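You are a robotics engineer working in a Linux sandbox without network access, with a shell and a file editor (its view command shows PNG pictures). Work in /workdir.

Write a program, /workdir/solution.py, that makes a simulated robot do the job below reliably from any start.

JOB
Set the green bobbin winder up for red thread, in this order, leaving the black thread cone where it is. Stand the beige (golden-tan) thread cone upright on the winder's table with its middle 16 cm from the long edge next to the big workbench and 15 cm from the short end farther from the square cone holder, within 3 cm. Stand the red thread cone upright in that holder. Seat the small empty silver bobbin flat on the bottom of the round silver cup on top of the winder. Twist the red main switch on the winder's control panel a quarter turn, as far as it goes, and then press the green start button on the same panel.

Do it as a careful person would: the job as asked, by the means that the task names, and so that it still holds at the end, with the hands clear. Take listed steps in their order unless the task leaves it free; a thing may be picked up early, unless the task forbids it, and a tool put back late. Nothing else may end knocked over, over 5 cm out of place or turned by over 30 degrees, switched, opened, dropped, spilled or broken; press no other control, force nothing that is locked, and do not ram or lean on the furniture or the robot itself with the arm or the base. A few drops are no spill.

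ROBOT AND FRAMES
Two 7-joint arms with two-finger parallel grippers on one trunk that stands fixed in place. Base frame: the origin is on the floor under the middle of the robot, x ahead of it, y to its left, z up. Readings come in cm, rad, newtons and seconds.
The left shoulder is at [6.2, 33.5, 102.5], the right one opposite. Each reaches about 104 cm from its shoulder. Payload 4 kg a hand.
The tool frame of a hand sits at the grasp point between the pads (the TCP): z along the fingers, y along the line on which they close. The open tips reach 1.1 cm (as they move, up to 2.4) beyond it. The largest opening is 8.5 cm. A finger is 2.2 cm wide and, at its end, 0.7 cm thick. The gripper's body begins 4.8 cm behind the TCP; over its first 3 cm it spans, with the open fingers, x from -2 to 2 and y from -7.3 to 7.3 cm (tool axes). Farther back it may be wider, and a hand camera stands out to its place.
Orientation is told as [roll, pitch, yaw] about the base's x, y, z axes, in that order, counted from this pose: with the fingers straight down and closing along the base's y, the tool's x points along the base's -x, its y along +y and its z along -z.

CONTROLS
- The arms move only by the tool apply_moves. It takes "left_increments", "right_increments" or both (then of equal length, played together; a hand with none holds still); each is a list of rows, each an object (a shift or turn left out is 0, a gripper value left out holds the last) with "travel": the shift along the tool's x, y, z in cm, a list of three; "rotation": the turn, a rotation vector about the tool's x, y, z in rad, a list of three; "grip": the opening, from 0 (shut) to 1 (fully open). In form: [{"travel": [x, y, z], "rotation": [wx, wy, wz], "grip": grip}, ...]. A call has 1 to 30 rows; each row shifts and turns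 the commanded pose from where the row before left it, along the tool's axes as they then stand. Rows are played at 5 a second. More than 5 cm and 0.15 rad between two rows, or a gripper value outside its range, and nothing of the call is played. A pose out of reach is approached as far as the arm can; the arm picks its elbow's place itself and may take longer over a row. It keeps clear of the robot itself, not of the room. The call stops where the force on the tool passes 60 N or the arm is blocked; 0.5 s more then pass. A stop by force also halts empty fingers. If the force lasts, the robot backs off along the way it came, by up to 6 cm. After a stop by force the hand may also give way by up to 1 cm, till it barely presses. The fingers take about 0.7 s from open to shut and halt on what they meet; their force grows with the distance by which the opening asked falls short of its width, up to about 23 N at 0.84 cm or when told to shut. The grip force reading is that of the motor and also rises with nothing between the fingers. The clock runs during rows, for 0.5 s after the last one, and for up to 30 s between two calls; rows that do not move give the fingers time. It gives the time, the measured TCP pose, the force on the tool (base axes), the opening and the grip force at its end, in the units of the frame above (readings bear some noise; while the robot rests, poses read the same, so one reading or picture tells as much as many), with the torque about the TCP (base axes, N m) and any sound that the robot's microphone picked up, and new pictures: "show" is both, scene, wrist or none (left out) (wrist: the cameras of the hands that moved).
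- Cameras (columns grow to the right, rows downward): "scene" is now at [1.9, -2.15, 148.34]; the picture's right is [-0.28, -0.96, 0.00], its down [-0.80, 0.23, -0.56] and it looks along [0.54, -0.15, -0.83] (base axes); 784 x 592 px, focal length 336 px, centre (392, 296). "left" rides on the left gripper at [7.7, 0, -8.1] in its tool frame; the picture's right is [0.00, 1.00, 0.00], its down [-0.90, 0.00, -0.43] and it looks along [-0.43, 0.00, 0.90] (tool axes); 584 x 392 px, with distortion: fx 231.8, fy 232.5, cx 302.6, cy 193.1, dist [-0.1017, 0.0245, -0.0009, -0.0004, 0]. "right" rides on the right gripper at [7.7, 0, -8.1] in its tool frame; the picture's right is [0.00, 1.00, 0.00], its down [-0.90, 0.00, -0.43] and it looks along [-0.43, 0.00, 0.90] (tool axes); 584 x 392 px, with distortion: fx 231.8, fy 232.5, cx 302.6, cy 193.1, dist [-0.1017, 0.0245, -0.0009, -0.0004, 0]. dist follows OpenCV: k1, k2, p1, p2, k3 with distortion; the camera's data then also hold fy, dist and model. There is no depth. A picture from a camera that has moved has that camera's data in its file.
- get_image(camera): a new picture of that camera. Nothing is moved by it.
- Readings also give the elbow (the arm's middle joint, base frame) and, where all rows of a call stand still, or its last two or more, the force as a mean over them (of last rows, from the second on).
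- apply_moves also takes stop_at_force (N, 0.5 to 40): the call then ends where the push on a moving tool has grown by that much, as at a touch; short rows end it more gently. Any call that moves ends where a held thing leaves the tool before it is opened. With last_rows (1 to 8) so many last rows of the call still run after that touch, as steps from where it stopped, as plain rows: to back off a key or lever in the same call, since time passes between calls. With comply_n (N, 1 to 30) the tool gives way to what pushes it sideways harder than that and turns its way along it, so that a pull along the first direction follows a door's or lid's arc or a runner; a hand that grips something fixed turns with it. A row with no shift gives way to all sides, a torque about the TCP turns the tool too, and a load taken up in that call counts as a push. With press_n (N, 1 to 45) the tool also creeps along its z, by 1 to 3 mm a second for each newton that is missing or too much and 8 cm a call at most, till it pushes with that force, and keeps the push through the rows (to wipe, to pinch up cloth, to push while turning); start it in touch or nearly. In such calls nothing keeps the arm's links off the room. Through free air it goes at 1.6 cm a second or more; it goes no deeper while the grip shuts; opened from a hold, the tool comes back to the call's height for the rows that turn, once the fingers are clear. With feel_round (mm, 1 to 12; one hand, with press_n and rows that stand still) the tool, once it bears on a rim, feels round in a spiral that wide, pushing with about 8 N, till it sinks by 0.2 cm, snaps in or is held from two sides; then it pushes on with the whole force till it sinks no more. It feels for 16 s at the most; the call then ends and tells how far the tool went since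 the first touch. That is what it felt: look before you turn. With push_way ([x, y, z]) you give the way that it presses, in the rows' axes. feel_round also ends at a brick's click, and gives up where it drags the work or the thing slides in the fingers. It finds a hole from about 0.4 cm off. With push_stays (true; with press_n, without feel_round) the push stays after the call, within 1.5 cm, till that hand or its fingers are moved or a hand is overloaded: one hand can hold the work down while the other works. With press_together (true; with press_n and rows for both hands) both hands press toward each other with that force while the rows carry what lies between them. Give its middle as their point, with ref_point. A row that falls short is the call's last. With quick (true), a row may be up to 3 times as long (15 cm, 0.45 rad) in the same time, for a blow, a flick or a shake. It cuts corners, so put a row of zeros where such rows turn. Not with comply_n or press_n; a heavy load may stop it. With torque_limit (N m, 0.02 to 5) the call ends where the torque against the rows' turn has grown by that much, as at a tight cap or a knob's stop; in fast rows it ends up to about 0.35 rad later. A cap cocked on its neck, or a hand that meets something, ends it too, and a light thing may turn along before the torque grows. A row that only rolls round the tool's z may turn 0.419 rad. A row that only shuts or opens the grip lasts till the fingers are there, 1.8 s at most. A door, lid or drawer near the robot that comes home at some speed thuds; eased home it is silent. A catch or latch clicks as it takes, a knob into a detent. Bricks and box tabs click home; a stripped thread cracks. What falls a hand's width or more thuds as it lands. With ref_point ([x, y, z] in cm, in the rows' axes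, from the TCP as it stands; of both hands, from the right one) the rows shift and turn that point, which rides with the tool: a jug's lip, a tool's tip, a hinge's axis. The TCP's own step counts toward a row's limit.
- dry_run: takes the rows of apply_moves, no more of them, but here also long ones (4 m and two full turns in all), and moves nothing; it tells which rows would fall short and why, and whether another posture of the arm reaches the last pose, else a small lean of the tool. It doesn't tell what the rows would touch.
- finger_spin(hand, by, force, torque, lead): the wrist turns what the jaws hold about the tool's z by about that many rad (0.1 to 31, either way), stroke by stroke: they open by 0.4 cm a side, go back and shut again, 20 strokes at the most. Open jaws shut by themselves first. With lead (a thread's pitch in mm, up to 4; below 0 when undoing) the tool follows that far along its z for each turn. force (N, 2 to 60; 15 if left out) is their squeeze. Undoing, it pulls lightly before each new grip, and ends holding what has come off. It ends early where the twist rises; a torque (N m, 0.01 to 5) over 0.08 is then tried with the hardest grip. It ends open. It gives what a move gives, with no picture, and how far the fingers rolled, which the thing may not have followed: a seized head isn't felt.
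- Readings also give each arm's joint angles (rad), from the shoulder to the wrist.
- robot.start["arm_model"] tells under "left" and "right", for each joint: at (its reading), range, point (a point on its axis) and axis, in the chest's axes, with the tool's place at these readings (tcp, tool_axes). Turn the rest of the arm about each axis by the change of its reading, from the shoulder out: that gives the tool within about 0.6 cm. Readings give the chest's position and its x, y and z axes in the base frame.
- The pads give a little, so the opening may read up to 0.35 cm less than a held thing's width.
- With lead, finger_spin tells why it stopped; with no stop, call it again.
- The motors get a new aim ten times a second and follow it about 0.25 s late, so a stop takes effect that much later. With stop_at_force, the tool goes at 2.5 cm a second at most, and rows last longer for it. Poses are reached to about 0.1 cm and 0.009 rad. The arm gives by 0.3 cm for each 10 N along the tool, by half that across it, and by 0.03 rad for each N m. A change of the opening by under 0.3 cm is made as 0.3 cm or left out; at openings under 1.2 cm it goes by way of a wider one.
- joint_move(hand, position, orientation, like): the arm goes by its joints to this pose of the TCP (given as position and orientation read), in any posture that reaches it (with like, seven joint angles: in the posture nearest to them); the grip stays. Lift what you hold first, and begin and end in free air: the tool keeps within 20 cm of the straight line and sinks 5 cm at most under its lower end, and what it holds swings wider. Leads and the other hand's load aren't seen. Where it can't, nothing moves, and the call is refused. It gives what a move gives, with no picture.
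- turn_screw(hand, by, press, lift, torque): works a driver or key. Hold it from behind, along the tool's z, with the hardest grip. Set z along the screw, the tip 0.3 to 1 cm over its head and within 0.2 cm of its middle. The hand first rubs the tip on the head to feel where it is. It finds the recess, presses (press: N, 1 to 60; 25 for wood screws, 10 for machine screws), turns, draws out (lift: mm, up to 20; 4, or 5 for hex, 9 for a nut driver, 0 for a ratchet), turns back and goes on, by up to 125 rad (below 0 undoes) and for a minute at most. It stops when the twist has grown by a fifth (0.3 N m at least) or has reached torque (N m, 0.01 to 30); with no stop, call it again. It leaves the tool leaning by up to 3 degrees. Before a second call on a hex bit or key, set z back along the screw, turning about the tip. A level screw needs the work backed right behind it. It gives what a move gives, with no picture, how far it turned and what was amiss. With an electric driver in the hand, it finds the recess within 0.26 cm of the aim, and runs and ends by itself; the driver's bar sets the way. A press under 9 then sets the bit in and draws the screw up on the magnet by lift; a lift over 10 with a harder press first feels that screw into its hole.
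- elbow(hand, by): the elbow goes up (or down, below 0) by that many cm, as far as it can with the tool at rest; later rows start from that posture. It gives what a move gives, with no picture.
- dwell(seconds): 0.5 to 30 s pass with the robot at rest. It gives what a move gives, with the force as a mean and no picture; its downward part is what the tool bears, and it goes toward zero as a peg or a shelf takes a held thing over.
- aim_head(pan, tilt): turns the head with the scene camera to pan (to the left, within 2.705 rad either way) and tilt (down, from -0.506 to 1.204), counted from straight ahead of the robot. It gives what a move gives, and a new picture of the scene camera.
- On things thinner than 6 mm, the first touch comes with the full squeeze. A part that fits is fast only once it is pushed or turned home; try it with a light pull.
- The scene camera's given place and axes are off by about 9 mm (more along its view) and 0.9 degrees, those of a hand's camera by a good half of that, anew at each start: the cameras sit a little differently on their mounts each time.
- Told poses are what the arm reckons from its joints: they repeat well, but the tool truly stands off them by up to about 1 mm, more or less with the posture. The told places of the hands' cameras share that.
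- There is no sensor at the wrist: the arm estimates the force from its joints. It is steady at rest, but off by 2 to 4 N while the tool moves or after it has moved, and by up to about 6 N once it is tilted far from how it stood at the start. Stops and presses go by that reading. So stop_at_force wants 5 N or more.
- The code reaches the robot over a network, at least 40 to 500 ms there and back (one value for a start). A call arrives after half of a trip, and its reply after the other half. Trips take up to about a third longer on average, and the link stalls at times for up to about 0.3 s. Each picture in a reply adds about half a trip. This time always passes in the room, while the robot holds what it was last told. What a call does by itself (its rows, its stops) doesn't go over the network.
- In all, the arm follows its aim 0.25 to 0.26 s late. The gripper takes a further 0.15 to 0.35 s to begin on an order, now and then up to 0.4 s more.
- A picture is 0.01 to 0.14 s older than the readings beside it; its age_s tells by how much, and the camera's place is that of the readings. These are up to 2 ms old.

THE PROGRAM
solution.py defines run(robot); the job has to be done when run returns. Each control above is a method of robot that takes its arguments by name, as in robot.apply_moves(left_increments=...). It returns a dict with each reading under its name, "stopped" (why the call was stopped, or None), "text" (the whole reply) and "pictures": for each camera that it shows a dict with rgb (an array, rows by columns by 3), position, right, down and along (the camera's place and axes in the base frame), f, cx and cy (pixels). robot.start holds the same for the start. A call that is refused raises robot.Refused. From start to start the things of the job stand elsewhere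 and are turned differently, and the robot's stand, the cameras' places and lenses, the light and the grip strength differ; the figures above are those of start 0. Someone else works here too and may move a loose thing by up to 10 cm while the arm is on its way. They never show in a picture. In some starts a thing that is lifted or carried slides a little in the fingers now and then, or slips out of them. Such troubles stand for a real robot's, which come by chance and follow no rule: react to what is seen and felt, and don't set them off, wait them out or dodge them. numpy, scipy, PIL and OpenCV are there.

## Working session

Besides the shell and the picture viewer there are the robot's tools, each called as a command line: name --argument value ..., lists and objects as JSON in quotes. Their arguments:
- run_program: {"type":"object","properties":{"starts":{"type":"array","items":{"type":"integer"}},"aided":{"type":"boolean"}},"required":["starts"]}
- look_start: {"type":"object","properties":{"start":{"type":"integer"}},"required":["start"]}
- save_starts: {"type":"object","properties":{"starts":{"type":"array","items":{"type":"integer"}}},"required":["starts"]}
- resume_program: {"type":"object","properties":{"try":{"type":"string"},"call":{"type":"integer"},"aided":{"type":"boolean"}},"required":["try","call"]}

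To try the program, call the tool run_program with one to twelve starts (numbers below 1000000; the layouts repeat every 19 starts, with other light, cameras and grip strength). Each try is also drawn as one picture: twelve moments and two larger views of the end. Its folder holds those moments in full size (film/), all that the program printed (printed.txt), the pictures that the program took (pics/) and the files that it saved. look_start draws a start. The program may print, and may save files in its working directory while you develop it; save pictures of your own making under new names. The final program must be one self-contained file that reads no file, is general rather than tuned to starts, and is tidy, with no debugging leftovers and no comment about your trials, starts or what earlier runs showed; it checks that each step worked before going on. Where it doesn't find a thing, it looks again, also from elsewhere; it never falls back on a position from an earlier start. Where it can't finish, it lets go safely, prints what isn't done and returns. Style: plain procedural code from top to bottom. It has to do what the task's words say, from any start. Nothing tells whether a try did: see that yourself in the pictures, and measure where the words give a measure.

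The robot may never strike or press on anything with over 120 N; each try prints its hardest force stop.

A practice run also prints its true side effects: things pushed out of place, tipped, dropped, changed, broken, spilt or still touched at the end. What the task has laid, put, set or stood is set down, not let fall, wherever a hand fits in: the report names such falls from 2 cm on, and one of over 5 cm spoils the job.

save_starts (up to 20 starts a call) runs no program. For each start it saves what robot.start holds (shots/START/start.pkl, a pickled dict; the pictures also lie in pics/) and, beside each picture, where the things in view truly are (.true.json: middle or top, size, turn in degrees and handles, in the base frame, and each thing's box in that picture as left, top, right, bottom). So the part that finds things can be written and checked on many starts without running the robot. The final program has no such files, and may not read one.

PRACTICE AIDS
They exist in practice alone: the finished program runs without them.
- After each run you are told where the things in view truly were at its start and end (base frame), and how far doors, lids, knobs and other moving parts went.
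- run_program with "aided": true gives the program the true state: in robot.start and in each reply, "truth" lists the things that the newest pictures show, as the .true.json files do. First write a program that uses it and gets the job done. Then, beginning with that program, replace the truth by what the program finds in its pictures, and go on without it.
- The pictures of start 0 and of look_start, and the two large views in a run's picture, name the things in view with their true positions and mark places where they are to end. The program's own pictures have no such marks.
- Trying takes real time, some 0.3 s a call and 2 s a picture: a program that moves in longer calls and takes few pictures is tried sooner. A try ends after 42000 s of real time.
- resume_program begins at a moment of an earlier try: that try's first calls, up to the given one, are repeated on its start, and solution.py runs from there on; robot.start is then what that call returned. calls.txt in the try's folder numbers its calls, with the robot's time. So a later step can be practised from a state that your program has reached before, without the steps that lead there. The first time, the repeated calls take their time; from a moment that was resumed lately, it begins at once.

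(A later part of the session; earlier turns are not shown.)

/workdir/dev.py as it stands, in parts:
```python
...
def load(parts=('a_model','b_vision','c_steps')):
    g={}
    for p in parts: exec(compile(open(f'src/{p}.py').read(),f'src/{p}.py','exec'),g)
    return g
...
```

run_program --starts '[1,3,6,7,9,12,17,18]' --aided true

```text
start 1: the program ran to its end; ended at 178 s after 102 calls; force stops 0; side effects: none; picture: runs/006_start1/film.png
truly, at the start (base frame, cm): thread cone middle [32.6, -29.8, 84.9], turned 1.0 degrees; thread cone middle [83.0, -43.1, 84.4], turned -56.0 degrees; bobbin winder cone holder top [32.6, -29.8, 78.5], turned 1.0 degrees; bobbin middle [77.8, -27.6, 78.7], turned -53.0 degrees; bobbin winder cup top [67.7, -38.1, 81.6], turned 1.0 degrees; bobbin winder main switch middle [46.1, -44.0, 87.4], turned to -0.0 degrees (shut 0.0, open 90.0); bobbin winder drive wheel middle [64.8, -27.2, 86.5], turned to -0.0 degrees (shut 0.0, open 360.0); bagged pair middle [61.0, 20.0, 93.4], turned -19.0 degrees; bagged pair middle [55.6, 30.7, 104.5], turned 71.0 degrees; bobbin winder turning cup middle [67.7, -38.1, 81.5], turned to 0.0 degrees (shut 0.0, open 360.0)
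truly, at the end (base frame, cm): thread cone middle [87.6, -29.0, 84.4], turned -59.0 degrees; thread cone middle [32.6, -29.6, 84.9], turned -26.0 degrees; bobbin winder cone holder top [32.6, -29.8, 78.5], turned 1.0 degrees; bobbin middle [67.9, -38.0, 82.3], turned 0.0 degrees; bobbin winder cup top [67.7, -38.1, 81.6], turned 40.0 degrees; bobbin winder main switch middle [46.2, -44.0, 87.4], turned to 90.0 degrees (shut 0.0, open 90.0); bobbin winder start button middle [55.5, -42.9, 87.5], slid to -0.0 (shut 0.0, open 0.4); bobbin winder turning cup middle [67.7, -38.1, 81.5], turned to 2919.1 degrees (shut 0.0, open 360.0); bobbin winder drive wheel middle [64.8, -27.2, 86.5], turned to 6346.4 degrees (shut 0.0, open 360.0); thread cone middle [95.9, -46.6, 84.4], turned 91.0 degrees
truly, parts that move: bobbin winder main switch turns from 0 (shut) to 90 (open) degrees: -0 at the start, -0 to 90 on the way, 90 at the end; bobbin winder drive wheel turns from 0 (shut) to 360 (open) degrees: -0 at the start, -0 to 6346.4 on the way, 6346.4 at the end; bobbin winder turning cup turns from 0 (shut) to 360 (open) degrees: 0 at the start, 0 to 2919.1 on the way, 2919.1 at the end; heel nailer ram slides from 0 (shut) to 170 (open) mm: -0 at the start, -0 to -0 on the way, -0 at the end; bobbin winder start button slides from 0 (shut) to 4 (open) mm: -0 at the start, -0 to 3 on the way, -0 at the end
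   knob [40. 40.] [39.3] 1.2
   knob [75. 75.] [74.6] 1.2
   knob [87. 87.] [86.4] 1.2
   knob [93. 92.] [90.0] 1.24
   knob [99. 92.] [90.0] 1.48
   knob [105.   92.4] [90.0] 1.72
   click 6 [1.2, -4.8, 1.7]
cpu 5

start 3: the program ran to its end; ended at 197 s after 131 calls; force stops 0; side effects: none; picture: runs/006_start3/film.png
truly, at the start (base frame, cm): thread cone middle [38.4, 1.3, 84.9], turned 0.0 degrees; winder table top [68.3, -5.0, 78.0], turned 180.0 degrees; thread cone middle [92.0, -19.3, 84.4], turned 70.0 degrees; bobbin winder cone holder top [38.4, 1.3, 78.5], turned 0.0 degrees; bobbin middle [63.5, -17.6, 78.7], turned 156.0 degrees; bobbin winder cup top [73.3, -8.0, 81.6], turned 0.0 degrees; bobbin winder main switch middle [51.5, -13.3, 87.4], turned to -0.0 degrees (shut 0.0, open 90.0); bobbin winder start button middle [61.0, -12.5, 87.5], slid to -0.0 (shut 0.0, open 0.4); bobbin winder drive wheel middle [70.6, 3.0, 86.5], turned to -0.0 degrees (shut 0.0, open 360.0)
truly, at the end (base frame, cm): thread cone middle [93.3, 0.3, 84.4], turned 23.0 degrees; winder table top [68.3, -5.0, 78.0], turned 180.0 degrees; thread cone middle [38.4, 1.4, 84.9], turned 66.0 degrees; bobbin middle [73.3, -8.0, 82.3], turned -75.0 degrees; bobbin winder cup top [73.3, -8.0, 81.6], turned 146.0 degrees; bobbin winder main switch middle [51.6, -13.3, 87.4], turned to 90.0 degrees (shut 0.0, open 90.0); bobbin winder start button middle [61.0, -12.5, 87.5], slid to -0.0 (shut 0.0, open 0.4); bobbin winder turning cup middle [73.3, -8.0, 81.5], turned to 1586.0 degrees (shut 0.0, open 360.0); bobbin winder drive wheel middle [70.6, 3.0, 86.5], turned to 3452.7 degrees (shut 0.0, open 360.0); lining scraps middle [49.1, 65.3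, 92.5], turned 84.0 degrees; court shoe middle [53.3, 79.2, 94.1], turned 4.0 degrees; bagged pair middle [63.1, 61.1, 104.5], turned 69.0 degrees; thread cone middle [101.2, -17.2, 84.4], turned 90.0 degrees; bagged pair middle [68.2, 50.3, 93.4], turned -21.0 degrees
truly, parts that move: bobbin winder main switch turns from 0 (shut) to 90 (open) degrees: -0 at the start, -0 to 90 on the way, 90 at the end; bobbin winder start button slides from 0 (shut) to 4 (open) mm: -0 at the start, -0 to 2.4 on the way, -0 at the end; bobbin winder drive wheel turns from 0 (shut) to 360 (open) degrees: -0 at the start, -0 to 3452.7 on the way, 3452.7 at the end; bobbin winder turning cup turns from 0 (shut) to 360 (open) degrees: 0 at the start, 0 to 1586 on the way, 1586 at the end
   held beige [-0.2  -0.08 -0.05] 2 #29
   DROP red stopped in row 5 (right hand): the held thing left [ 23.75072468 -14.03460776  22.74      ]
   DROP red stopped in row 5 (right hand): the held thing left [ 23.48003796 -13.97778611  22.77      ]
   knob [40. 40.] [39.1] 1.19
   knob [75. 75.] [73.9] 1.19
   knob [87. 87.] [85.9] 1.19
   knob [93.  92.2] [90.0] 1.22
   knob [99.  92.7] [90.0] 1.44
   knob [105.  92.] [90.0] 1.73
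   click 6 [0.1, -2.8, 3.3]
cpu 6

start 6: the program ran to its end; ended at 195 s after 106 calls; force stops 0; side effects: none; picture: runs/006_start6/film.png
truly, at the start (base frame, cm): thread cone middle [35.3, -11.3, 84.9], turned 3.0 degrees; winder table top [65.6, -15.4, 78.0], turned -177.0 degrees; thread cone middle [89.2, -22.1, 84.4], turned -130.0 degrees; bobbin middle [75.8, -23.2, 78.7], turned 124.0 degrees; bobbin winder cup top [70.8, -18.1, 81.6], turned 3.0 degrees; bobbin winder main switch middle [49.4, -24.9, 87.4], turned to -0.0 degrees (shut 0.0, open 90.0); bobbin winder start button middle [58.8, -23.4, 87.5], slid to -0.0 (shut 0.0, open 0.4); bobbin winder drive wheel middle [67.4, -7.3, 86.5], turned to -0.0 degrees (shut 0.0, open 360.0)
truly, at the end (base frame, cm): thread cone middle [90.2, -8.1, 84.4], turned 33.0 degrees; winder table top [65.6, -15.4, 78.0], turned -177.0 degrees; thread cone middle [35.3, -11.4, 84.9], turned -146.0 degrees; bobbin middle [70.8, -18.1, 82.3], turned 48.0 degrees; bobbin winder cup top [70.8, -18.1, 81.6], turned -88.0 degrees; bobbin winder main switch middle [49.5, -24.9, 87.4], turned to 90.0 degrees (shut 0.0, open 90.0); bobbin winder start button middle [58.8, -23.4, 87.5], slid to -0.0 (shut 0.0, open 0.4); bobbin winder turning cup middle [70.8, -18.1, 81.5], turned to 3148.7 degrees (shut 0.0, open 360.0); bobbin winder drive wheel middle [67.4, -7.3, 86.5], turned to 6845.1 degrees (shut 0.0, open 360.0); court shoe middle [44.9, 67.5, 94.1], turned 8.0 degrees; lining scraps middle [41.7, 53.3, 92.5], turned 88.0 degrees; thread cone middle [99.3, -25.4, 84.4], turned 93.0 degrees
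truly, parts that move: bobbin winder main switch turns from 0 (shut) to 90 (open) degrees: -0 at the start, -0 to 90 on the way, 90 at the end; bobbin winder start button slides from 0 (shut) to 4 (open) mm: -0 at the start, -0 to 3.7 on the way, -0 at the end; bobbin winder drive wheel turns from 0 (shut) to 360 (open) degrees: -0 at the start, -0 to 6845.1 on the way, 6845.1 at the end; bobbin winder turning cup turns from 0 (shut) to 360 (open) degrees: 0 at the start, 0 to 3148.7 on the way, 3148.7 at the end
   knob [40. 40.] [39.0] 1.2
   knob [75. 75.] [74.0] 1.2
   knob [87. 87.] [86.1] 1.2
   knob [93. 92.] [90.0] 1.24
   knob [99. 92.] [90.0] 1.48
   knob [105.   92.4] [90.0] 1.72
   click 6 [-4.1, -3.3, -1.0]
cpu 4

start 7: the program ran to its end; ended at 166 s after 109 calls; force stops 0; side effects: none; picture: runs/006_start7/film.png
truly, at the start (base frame, cm): thread cone middle [86.7, -16.5, 84.9], turned -131.0 degrees; winder table top [62.5, -35.2, 78.0], turned 49.0 degrees; thread cone middle [39.7, -45.5, 84.4], turned 75.0 degrees; bobbin winder cone holder top [86.7, -16.5, 78.5], turned -131.0 degrees; bobbin middle [52.2, -50.0, 78.7], turned -47.0 degrees; bobbin winder cup top [56.9, -37.0, 81.6], turned -131.0 degrees; bobbin winder main switch middle [67.1, -17.0, 87.4], turned to -0.0 degrees (shut 0.0, open 90.0); bobbin winder start button middle [61.6, -24.7, 87.5], slid to -0.0 (shut 0.0, open 0.4); thread cone middle [31.7, -52.1, 84.4], turned -41.0 degrees; nail box middle [82.5, 52.4, 92.7], turned -21.0 degrees; bobbin winder turning cup middle [56.9, -37.0, 81.5], turned to 0.0 degrees (shut 0.0, open 360.0)
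truly, at the end (base frame, cm): thread cone middle [50.6, -57.8, 84.4], turned 179.0 degrees; winder table top [62.5, -35.2, 78.0], turned 49.0 degrees; thread cone middle [86.8, -16.6, 84.9], turned 135.0 degrees; bobbin winder cone holder top [86.7, -16.5, 78.5], turned -131.0 degrees; bobbin middle [57.0, -37.0, 82.3], turned 61.0 degrees; bobbin winder cup top [56.9, -37.0, 81.6], turned -71.0 degrees; bobbin winder main switch middle [67.1, -17.1, 87.4], turned to 90.0 degrees (shut 0.0, open 90.0); bobbin winder start button middle [61.6, -24.7, 87.5], slid to -0.0 (shut 0.0, open 0.4); bobbin winder turning cup middle [56.9, -37.0, 81.5], turned to 2579.8 degrees (shut 0.0, open 360.0); bobbin winder drive wheel middle [67.0, -42.1, 86.5], turned to 5620.4 degrees (shut 0.0, open 360.0); nail box middle [82.5, 52.4, 92.7], turned -21.0 degrees; thread cone middle [31.7, -52.1, 84.4], turned -41.0 degrees
truly, parts that move: bobbin winder main switch turns from 0 (shut) to 90 (open) degrees: -0 at the start, -0 to 90 on the way, 90 at the end; bobbin winder start button slides from 0 (shut) to 4 (open) mm: -0 at the start, -0 to 2.8 on the way, -0 at the end; bobbin winder turning cup turns from 0 (shut) to 360 (open) degrees: 0 at the start, -3.2 to 2579.8 on the way, 2579.8 at the end; bobbin winder drive wheel turns from 0 (shut) to 360 (open) degrees: -0 at the start, -0 to 5620.4 on the way, 5620.4 at the end
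   held beige [ 0.17  0.34 -0.47] 2 #23
   DROP red stopped in row 4 (right hand): the held thing left [ 22.66748775 -10.25211022  20.03      ]
   seen red [25.  -9.2  6.4] 0 was [ 22.7 -10.2   0. ] #39
   held red [ 0.01 -0.06 -0.6 ] 2 #53
   knob [40. 40.] [39.1] 1.2
   knob [75. 75.] [74.1] 1.2
   knob [87. 87.] [86.0] 1.2
   knob [93. 92.] [90.0] 1.24
   knob [99.  92.2] [90.0] 1.47
   knob [105.   92.4] [90.0] 1.72
   click 6 [-1.8, 1.8, 0.5]
cpu 5

start 9: the program ran to its end; ended at 27 s after 19 calls; force stops 0; side effects: none; picture: runs/006_start9/film.png
truly, at the start (base frame, cm): thread cone middle [41.9, -6.8, 84.9], turned 0.0 degrees; winder table top [71.9, -12.9, 78.0], turned 180.0 degrees; thread cone middle [94.1, -17.2, 84.4], turned 163.0 degrees; bobbin winder cone holder top [41.9, -6.8, 78.5], turned 0.0 degrees; bobbin middle [81.2, -28.1, 78.7], turned -166.0 degrees; bobbin winder cup top [76.9, -16.0, 81.6], turned 0.0 degrees; bobbin winder main switch middle [55.2, -21.3, 87.4], turned to -0.0 degrees (shut 0.0, open 90.0); bobbin winder start button middle [64.6, -20.5, 87.5], slid to -0.0 (shut 0.0, open 0.4); bobbin winder drive wheel middle [74.2, -5.0, 86.5], turned to -0.0 degrees (shut 0.0, open 360.0)
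truly, at the end (base frame, cm): thread cone middle [41.9, -6.8, 84.9], turned 0.0 degrees; winder table top [71.9, -12.9, 78.0], turned 180.0 degrees; thread cone middle [94.1, -17.2, 84.4], turned 163.0 degrees; bobbin middle [81.2, -28.1, 78.7], turned -166.0 degrees; bobbin winder cup top [76.9, -16.0, 81.6], turned 0.0 degrees; bobbin winder main switch middle [55.2, -21.3, 87.4], turned to -0.0 degrees (shut 0.0, open 90.0); bobbin winder start button middle [64.6, -20.5, 87.5], slid to -0.0 (shut 0.0, open 0.4); lining scraps middle [52.5, 57.3, 92.5], turned 84.0 degrees; bobbin winder drive wheel middle [74.2, -5.0, 86.5], turned to -0.0 degrees (shut 0.0, open 360.0); bobbin winder turning cup middle [76.9, -16.0, 81.5], turned to 0.0 degrees (shut 0.0, open 360.0); court shoe middle [56.7, 71.1, 94.1], turned 4.0 degrees; bagged pair middle [66.5, 53.1, 104.5], turned 69.0 degrees; bagged pair middle [71.7, 42.4, 93.4], turned -21.0 degrees
truly, parts that move: bobbin winder main switch turns from 0 (shut) to 90 (open) degrees: -0 at the start, -0 to -0 on the way, -0 at the end; bobbin winder start button slides from 0 (shut) to 4 (open) mm: -0 at the start, -0 to -0 on the way, -0 at the end; bobbin winder drive wheel turns from 0 (shut) to 360 (open) degrees: -0 at the start, -0 to -0 on the way, -0 at the end; bobbin winder turning cup turns from 0 (shut) to 360 (open) degrees: 0 at the start, 0 to 0 on the way, 0 at the end
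FAILED beige
cpu 2

start 12: the program ran to its end; ended at 186 s after 102 calls; force stops 0; side effects: none; picture: runs/006_start12/film.png
truly, at the start (base frame, cm): thread cone middle [39.4, 2.8, 84.9], turned 6.0 degrees; winder table top [69.8, -0.2, 78.0], turned -174.0 degrees; thread cone middle [89.4, -5.7, 84.4], turned 121.0 degrees; bobbin middle [64.3, -19.9, 78.7], turned -87.0 degrees; bobbin winder cup top [75.1, -2.7, 81.6], turned 6.0 degrees; bobbin winder main switch middle [54.0, -10.3, 87.4], turned to -0.0 degrees (shut 0.0, open 90.0); bobbin winder start button middle [63.3, -8.5, 87.5], slid to -0.0 (shut 0.0, open 0.4); bobbin winder drive wheel middle [71.3, 8.0, 86.5], turned to -0.0 degrees (shut 0.0, open 360.0)
truly, at the end (base frame, cm): thread cone middle [94.0, 8.2, 84.4], turned -54.0 degrees; winder table top [69.8, -0.2, 78.0], turned -174.0 degrees; thread cone middle [39.5, 2.9, 84.9], turned 166.0 degrees; bobbin middle [75.0, -2.6, 82.3], turned -23.0 degrees; bobbin winder cup top [75.1, -2.7, 81.6], turned 84.0 degrees; bobbin winder main switch middle [54.0, -10.3, 87.4], turned to 90.0 degrees (shut 0.0, open 90.0); bobbin winder start button middle [63.3, -8.5, 87.5], slid to -0.0 (shut 0.0, open 0.4); bobbin winder turning cup middle [75.1, -2.7, 81.5], turned to 2957.9 degrees (shut 0.0, open 360.0); lining scraps middle [43.4, 67.6, 92.5], turned 90.0 degrees; bobbin winder drive wheel middle [71.3, 8.0, 86.5], turned to 6438.0 degrees (shut 0.0, open 360.0); bagged pair middle [57.7, 65.0, 104.5], turned 75.0 degrees; court shoe middle [46.1, 81.9, 94.1], turned 10.0 degrees; bagged pair middle [63.9, 54.8, 93.4], turned -15.0 degrees; thread cone middle [103.8, -9.0, 84.4], turned 96.0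 degrees
truly, parts that move: bobbin winder main switch turns from 0 (shut) to 90 (open) degrees: -0 at the start, -0 to 90 on the way, 90 at the end; bobbin winder start button slides from 0 (shut) to 4 (open) mm: -0 at the start, -0 to 3 on the way, -0 at the end; bobbin winder drive wheel turns from 0 (shut) to 360 (open) degrees: -0 at the start, -0 to 6438 on the way, 6438 at the end; bobbin winder turning cup turns from 0 (shut) to 360 (open) degrees: 0 at the start, -1.7 to 2957.9 on the way, 2957.9 at the end
   knob [40. 40.] [38.7] 1.2
   knob [75. 75.] [73.8] 1.2
   knob [87. 87.] [85.8] 1.2
   knob [93.  92.2] [90.0] 1.23
   knob [99. 92.] [90.0] 1.48
   knob [105.   91.6] [90.0] 1.76
   click 6 [-0.3, -2.0, 2.5]
cpu 4

start 17: the program ran to its end; ended at 198 s after 100 calls; force stops 0; side effects: none; picture: runs/006_start17/film.png
truly, at the start (base frame, cm): thread cone middle [41.0, -15.8, 84.9], turned 7.0 degrees; thread cone middle [95.0, -19.0, 84.4], turned 132.0 degrees; bobbin winder cone holder top [41.0, -15.8, 78.5], turned 7.0 degrees; bobbin middle [67.4, -31.8, 78.7], turned 4.0 degrees; bobbin winder cup top [76.8, -20.5, 81.6], turned 7.0 degrees; bobbin winder main switch middle [55.9, -28.5, 87.4], turned to -0.0 degrees (shut 0.0, open 90.0); bobbin winder start button middle [65.1, -26.5, 87.5], slid to -0.0 (shut 0.0, open 0.4); bagged pair middle [64.3, 36.7, 93.4], turned -14.0 degrees; bobbin winder drive wheel middle [72.7, -9.9, 86.5], turned to -0.0 degrees (shut 0.0, open 360.0); bagged pair middle [57.8, 46.8, 104.5], turned 76.0 degrees
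truly, at the end (base frame, cm): thread cone middle [95.6, -8.1, 84.4], turned 52.0 degrees; thread cone middle [41.1, -15.7, 84.9], turned 177.0 degrees; bobbin middle [76.8, -20.5, 82.3], turned 41.0 degrees; bobbin winder cup top [76.8, -20.5, 81.6], turned 74.0 degrees; bobbin winder main switch middle [55.9, -28.5, 87.4], turned to 90.0 degrees (shut 0.0, open 90.0); bobbin winder start button middle [65.1, -26.5, 87.5], slid to -0.0 (shut 0.0, open 0.4); bobbin winder turning cup middle [76.8, -20.5, 81.5], turned to 2947.5 degrees (shut 0.0, open 360.0); bobbin winder drive wheel middle [72.7, -9.9, 86.5], turned to 6410.8 degrees (shut 0.0, open 360.0); court shoe middle [45.8, 63.4, 94.1], turned 12.0 degrees; thread cone middle [105.7, -26.1, 84.4], turned 97.0 degrees; lining scraps middle [43.4, 49.1, 92.5], turned 92.0 degrees
truly, parts that move: bobbin winder main switch turns from 0 (shut) to 90 (open) degrees: -0 at the start, -0 to 90 on the way, 90 at the end; bobbin winder start button slides from 0 (shut) to 4 (open) mm: -0 at the start, -0 to 2.8 on the way, -0 at the end; bobbin winder drive wheel turns from 0 (shut) to 360 (open) degrees: -0 at the start, -0 to 6410.8 on the way, 6410.8 at the end; bobbin winder turning cup turns from 0 (shut) to 360 (open) degrees: 0 at the start, 0 to 2947.5 on the way, 2947.5 at the end
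   knob [40. 40.] [38.6] 1.2
   knob [75. 75.] [73.6] 1.2
   knob [87. 87.] [85.7] 1.2
   knob [93.  91.2] [90.0] 1.27
   knob [99.  91.3] [90.0] 1.51
   knob [105.   91.3] [90.0] 1.77
   click 5 [-0.6, -3.7, 2.4]
cpu 4

start 18: the program ran to its end; ended at 105 s after 58 calls; force stops 0; side effects: thread cone tipped; picture: runs/006_start18/film.png
truly, at the start (base frame, cm): thread cone middle [31.9, 3.6, 84.9], turned 2.0 degrees; winder table top [62.1, -1.2, 78.0], turned -178.0 degrees; thread cone middle [84.0, -7.7, 84.4], turned -167.0 degrees; bobbin winder cone holder top [31.9, 3.6, 78.5], turned 2.0 degrees; bobbin middle [47.8, -14.3, 78.7], turned -26.0 degrees; bobbin winder cup top [67.2, -4.0, 81.6], turned 2.0 degrees; bobbin winder main switch middle [45.8, -10.3, 87.4], turned to -0.0 degrees (shut 0.0, open 90.0); bobbin winder start button middle [55.1, -9.0, 87.5], slid to -0.0 (shut 0.0, open 0.4); bobbin winder drive wheel middle [64.1, 6.9, 86.5], turned to -0.0 degrees (shut 0.0, open 360.0); bobbin winder turning cup middle [67.2, -4.0, 81.5], turned to 0.0 degrees (shut 0.0, open 360.0); bagged pair middle [59.4, 54.1, 93.4], turned -18.0 degrees
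truly, at the end (base frame, cm): thread cone middle [86.9, 5.6, 84.4], turned 32.0 degrees; winder table top [62.1, -1.2, 78.0], turned -178.0 degrees; thread cone middle [87.4, -7.2, 80.8], turned -76.0 degrees; bobbin winder cone holder top [31.9, 3.6, 78.5], turned 2.0 degrees; bobbin middle [47.8, -14.3, 78.7], turned -26.0 degrees; bobbin winder cup top [67.2, -4.0, 81.6], turned 2.0 degrees; bobbin winder main switch middle [45.8, -10.3, 87.4], turned to -0.0 degrees (shut 0.0, open 90.0); bobbin winder start button middle [55.1, -9.0, 87.5], slid to -0.0 (shut 0.0, open 0.4); lining scraps middle [39.5, 68.1, 92.5], turned 87.0 degrees; court shoe middle [43.1, 82.1, 94.1], turned 7.0 degrees; bobbin winder drive wheel middle [64.1, 6.9, 86.5], turned to -0.0 degrees (shut 0.0, open 360.0); bobbin winder turning cup middle [67.2, -4.0, 81.5], turned to 0.0 degrees (shut 0.0, open 360.0); bagged pair middle [53.7, 64.6, 104.5], turned 72.0 degrees; bagged pair middle [59.4, 54.1, 93.4], turned -18.0 degrees
truly, parts that move: bobbin winder main switch turns from 0 (shut) to 90 (open) degrees: -0 at the start, -0 to -0 on the way, -0 at the end; bobbin winder start button slides from 0 (shut) to 4 (open) mm: -0 at the start, -0 to -0 on the way, -0 at the end; bobbin winder drive wheel turns from 0 (shut) to 360 (open) degrees: -0 at the start, -0 to -0 on the way, -0 at the end; bobbin winder turning cup turns from 0 (shut) to 360 (open) degrees: 0 at the start, 0 to 0 on the way, 0 at the end
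   DROP red stopped in row 5 (right hand): the held thing left [10.44245703 -4.40457115 27.83      ]
   seen red [25.  -6.8  2.8] 95 was [21.6 -7.2  0. ] #47
FAILED red
cpu 3
```

```bash
cd /workdir
for s in 18 3 7; do echo == $s; grep -B5 -A1 'held thing left' runs/006_start$s/spy.txt | sed 's/apply_moves //; s/, /,/g; s/T\[[^]]*\]//' | grep -v image | cut -c1-150; done; ls runs/006_start18/pics | grep png | tail -5
```

```text
== 18
#40 r8 t71.4 [84.01,-7.72,85.78] F[0.5,-0.7,2.8]  w8.52 g0.0  
#41 r2 t73.5 [84.01,-7.73,85.8] F[0.1,-1.0,2.2]  w5.84 g24.9  
#42 r3 t74.7 [83.98,-7.69,88.78] F[0.2,-2.0,1.5]  w5.84 g24.4  
#44 r7 t77.8 [84.05,-7.83,105.77] F[-2.2,0.2,0.6]  w5.84 g24.9  
#45 r22 t79.6 [72.72,-5.31,105.83] F[0.2,0.2,2.9]  w0.72 g0.3 stopped in row 5 (right hand): the held thing left the tool; the commanded pose is now t
#46 dwell r t81.2 [72.72,-5.32,105.81] F[0.2,0.0,2.8]  w0.0 g19.8  
== 3
#39 r8 t67.8 [91.93,-19.28,85.78] F[2.7,1.1,2.8]  w8.53 g0.0  
#40 r2 t69.8 [91.93,-19.25,85.81] F[2.2,1.0,2.5]  w5.87 g44.3  
#41 r3 t71.0 [91.99,-19.31,88.78] F[1.0,0.4,-0.7]  w5.87 g43.9  
#43 r5 t73.0 [91.94,-19.36,100.74] F[0.0,0.4,0.5]  w3.89 g1.5 stopped in row 5 (right hand): the held thing left the tool; the commanded pose is now t
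#44 dwell r t74.6 [91.94,-19.36,100.74] F[0.2,0.6,0.6]  w0.0 g35.0  
--
#52 r8 t83.7 [91.73,-19.33,85.71] F[-0.3,-0.6,3.1]  w8.53 g0.1  
#53 r2 t85.8 [91.78,-19.3,85.74] F[-0.1,-0.1,2.3]  w5.9 g43.8  
#54 r3 t87.0 [91.76,-19.31,88.75] F[0.8,2.1,-1.3]  w5.9 g43.7  
#56 r5 t89.4 [91.67,-19.3,100.77] F[0.7,0.3,0.2]  w1.66 g1.6 stopped in row 5 (right hand): the held thing left the tool; the commanded pose is now th
#57 dwell r t90.9 [91.67,-19.31,100.78] F[1.1,0.5,0.0]  w0.0 g34.8  
== 7
#33 r8 t54.6 [39.74,-45.5,85.78] F[2.2,-2.2,0.3]  w8.53 g0.0  
#34 r2 t56.8 [39.72,-45.5,85.81] F[2.3,-2.3,-0.2]  w5.67 g31.7  
#35 r3 t58.0 [39.72,-45.44,88.79] F[2.7,-2.4,-4.8]  w5.67 g31.2  
#37 r7 t59.8 [39.73,-45.44,98.03] F[2.9,-1.9,-0.7]  w0.0 g23.7 stopped in row 4 (right hand): the held thing left the tool; the commanded pose is now 
#38 dwell r t61.5 [39.75,-45.45,98.02] F[2.2,-2.2,-0.5]  w0.0 g24.6  
054_right.png
059_right.png
066_right.png
070_right.png
074_right.png
```

```bash
cd /workdir; python3 - <<'E'
import pickle,cv2,numpy as np
L=pickle.load(open('runs/006_start18/log.pkl','rb'))
P=[(i,o['pictures']['right']['rgb']) for i,(n,k,o) in enumerate(L) if n=='get_image']
print([i for i,_ in P])
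ims=[p[...,::-1] for i,p in P][-12:]
ims=[ims[k] for k in (0,3,4,5,6,7,8,10,11)]
cv2.imwrite('v/a.png',np.vstack([np.hstack(ims[k:k+3]) for k in (0,3,6)]))
E
```

```text
[8, 11, 14, 19, 22, 26, 30, 34, 36, 39, 43, 47, 52, 55, 58]
```

View /workdir/v/a.png

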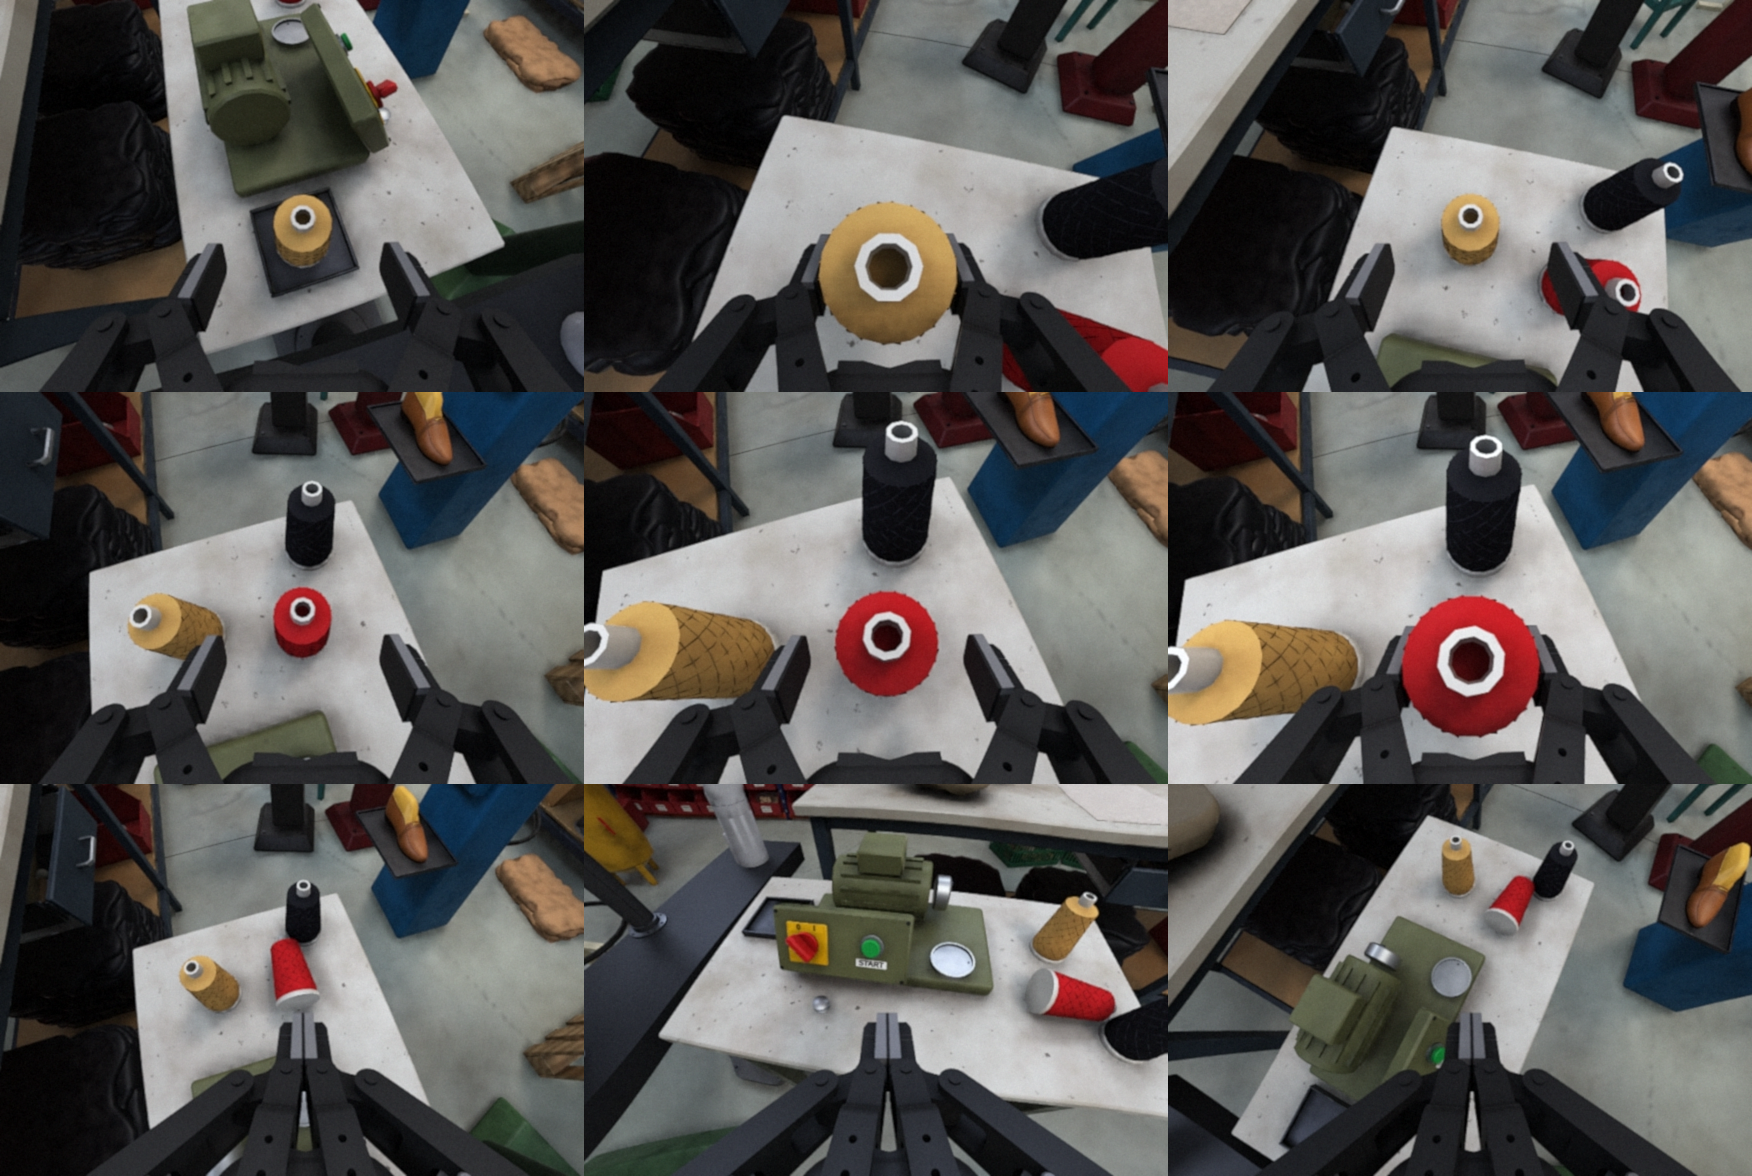

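```bash
cd /workdir; ls -la; ls src runs; wc -l src/*
```

```text
total 6168
drwxr-xr-x  8 agent agent    4096 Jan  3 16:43 .
drwxr-xr-x 22 root  root     4096 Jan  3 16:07 ..
-rw-r--r--  1 agent agent 6184790 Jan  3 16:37 H.pkl
-rw-r--r--  1 agent agent     898 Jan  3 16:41 dev.py
-rw-r--r--  1 agent agent     639 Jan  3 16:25 dump.py
-rw-r--r--  1 agent agent    1031 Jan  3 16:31 geo.py
-rw-r--r--  1 agent agent    1296 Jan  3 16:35 k1.py
-rw-r--r--  1 agent agent    1986 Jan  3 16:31 m1.py
-rw-r--r--  1 agent agent    2042 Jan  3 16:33 m2.py
-rw-r--r--  1 agent agent    1461 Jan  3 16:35 m3.py
-rw-r--r--  1 agent agent    2273 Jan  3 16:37 m4.py
-rw-r--r--  1 agent agent    1753 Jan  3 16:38 m5.py
-rw-r--r--  1 agent agent    1246 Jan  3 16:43 o1
-rw-r--r--  1 agent agent    1146 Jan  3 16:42 o2
drwxr-xr-x  2 agent agent    4096 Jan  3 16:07 pics
drwxr-xr-x 16 agent agent    4096 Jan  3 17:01 runs
drwxr-xr-x 21 agent agent    4096 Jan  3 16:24 shots
-rw-r--r--  1 agent agent   36479 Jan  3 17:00 solution.py
drwxr-xr-x  2 agent agent    4096 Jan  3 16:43 src
drwxr-xr-x  3 agent agent    4096 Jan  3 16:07 start0
-rw-r--r--  1 agent agent     434 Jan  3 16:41 t1.py
-rw-r--r--  1 agent agent    1226 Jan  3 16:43 t2.py
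-rw-r--r--  1 agent agent    1079 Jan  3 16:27 tf.py
drwxr-xr-x  2 agent agent    4096 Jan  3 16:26 v
runs:
002_start0
003_start10
003_start14
003_start7
004_start0
005_start0
006_start1
006_start12
006_start17
006_start18
006_start3
006_start6
006_start7
006_start9

src:
a_model.py
b_truth.py
c_steps.py
x1.py
x2.py
x_base.py
z_dev.py
  421 src/a_model.py
   53 src/b_truth.py
  266 src/c_steps.py
   23 src/x1.py
   10 src/x2.py
   50 src/x_base.py
   24 src/z_dev.py
  847 total
```

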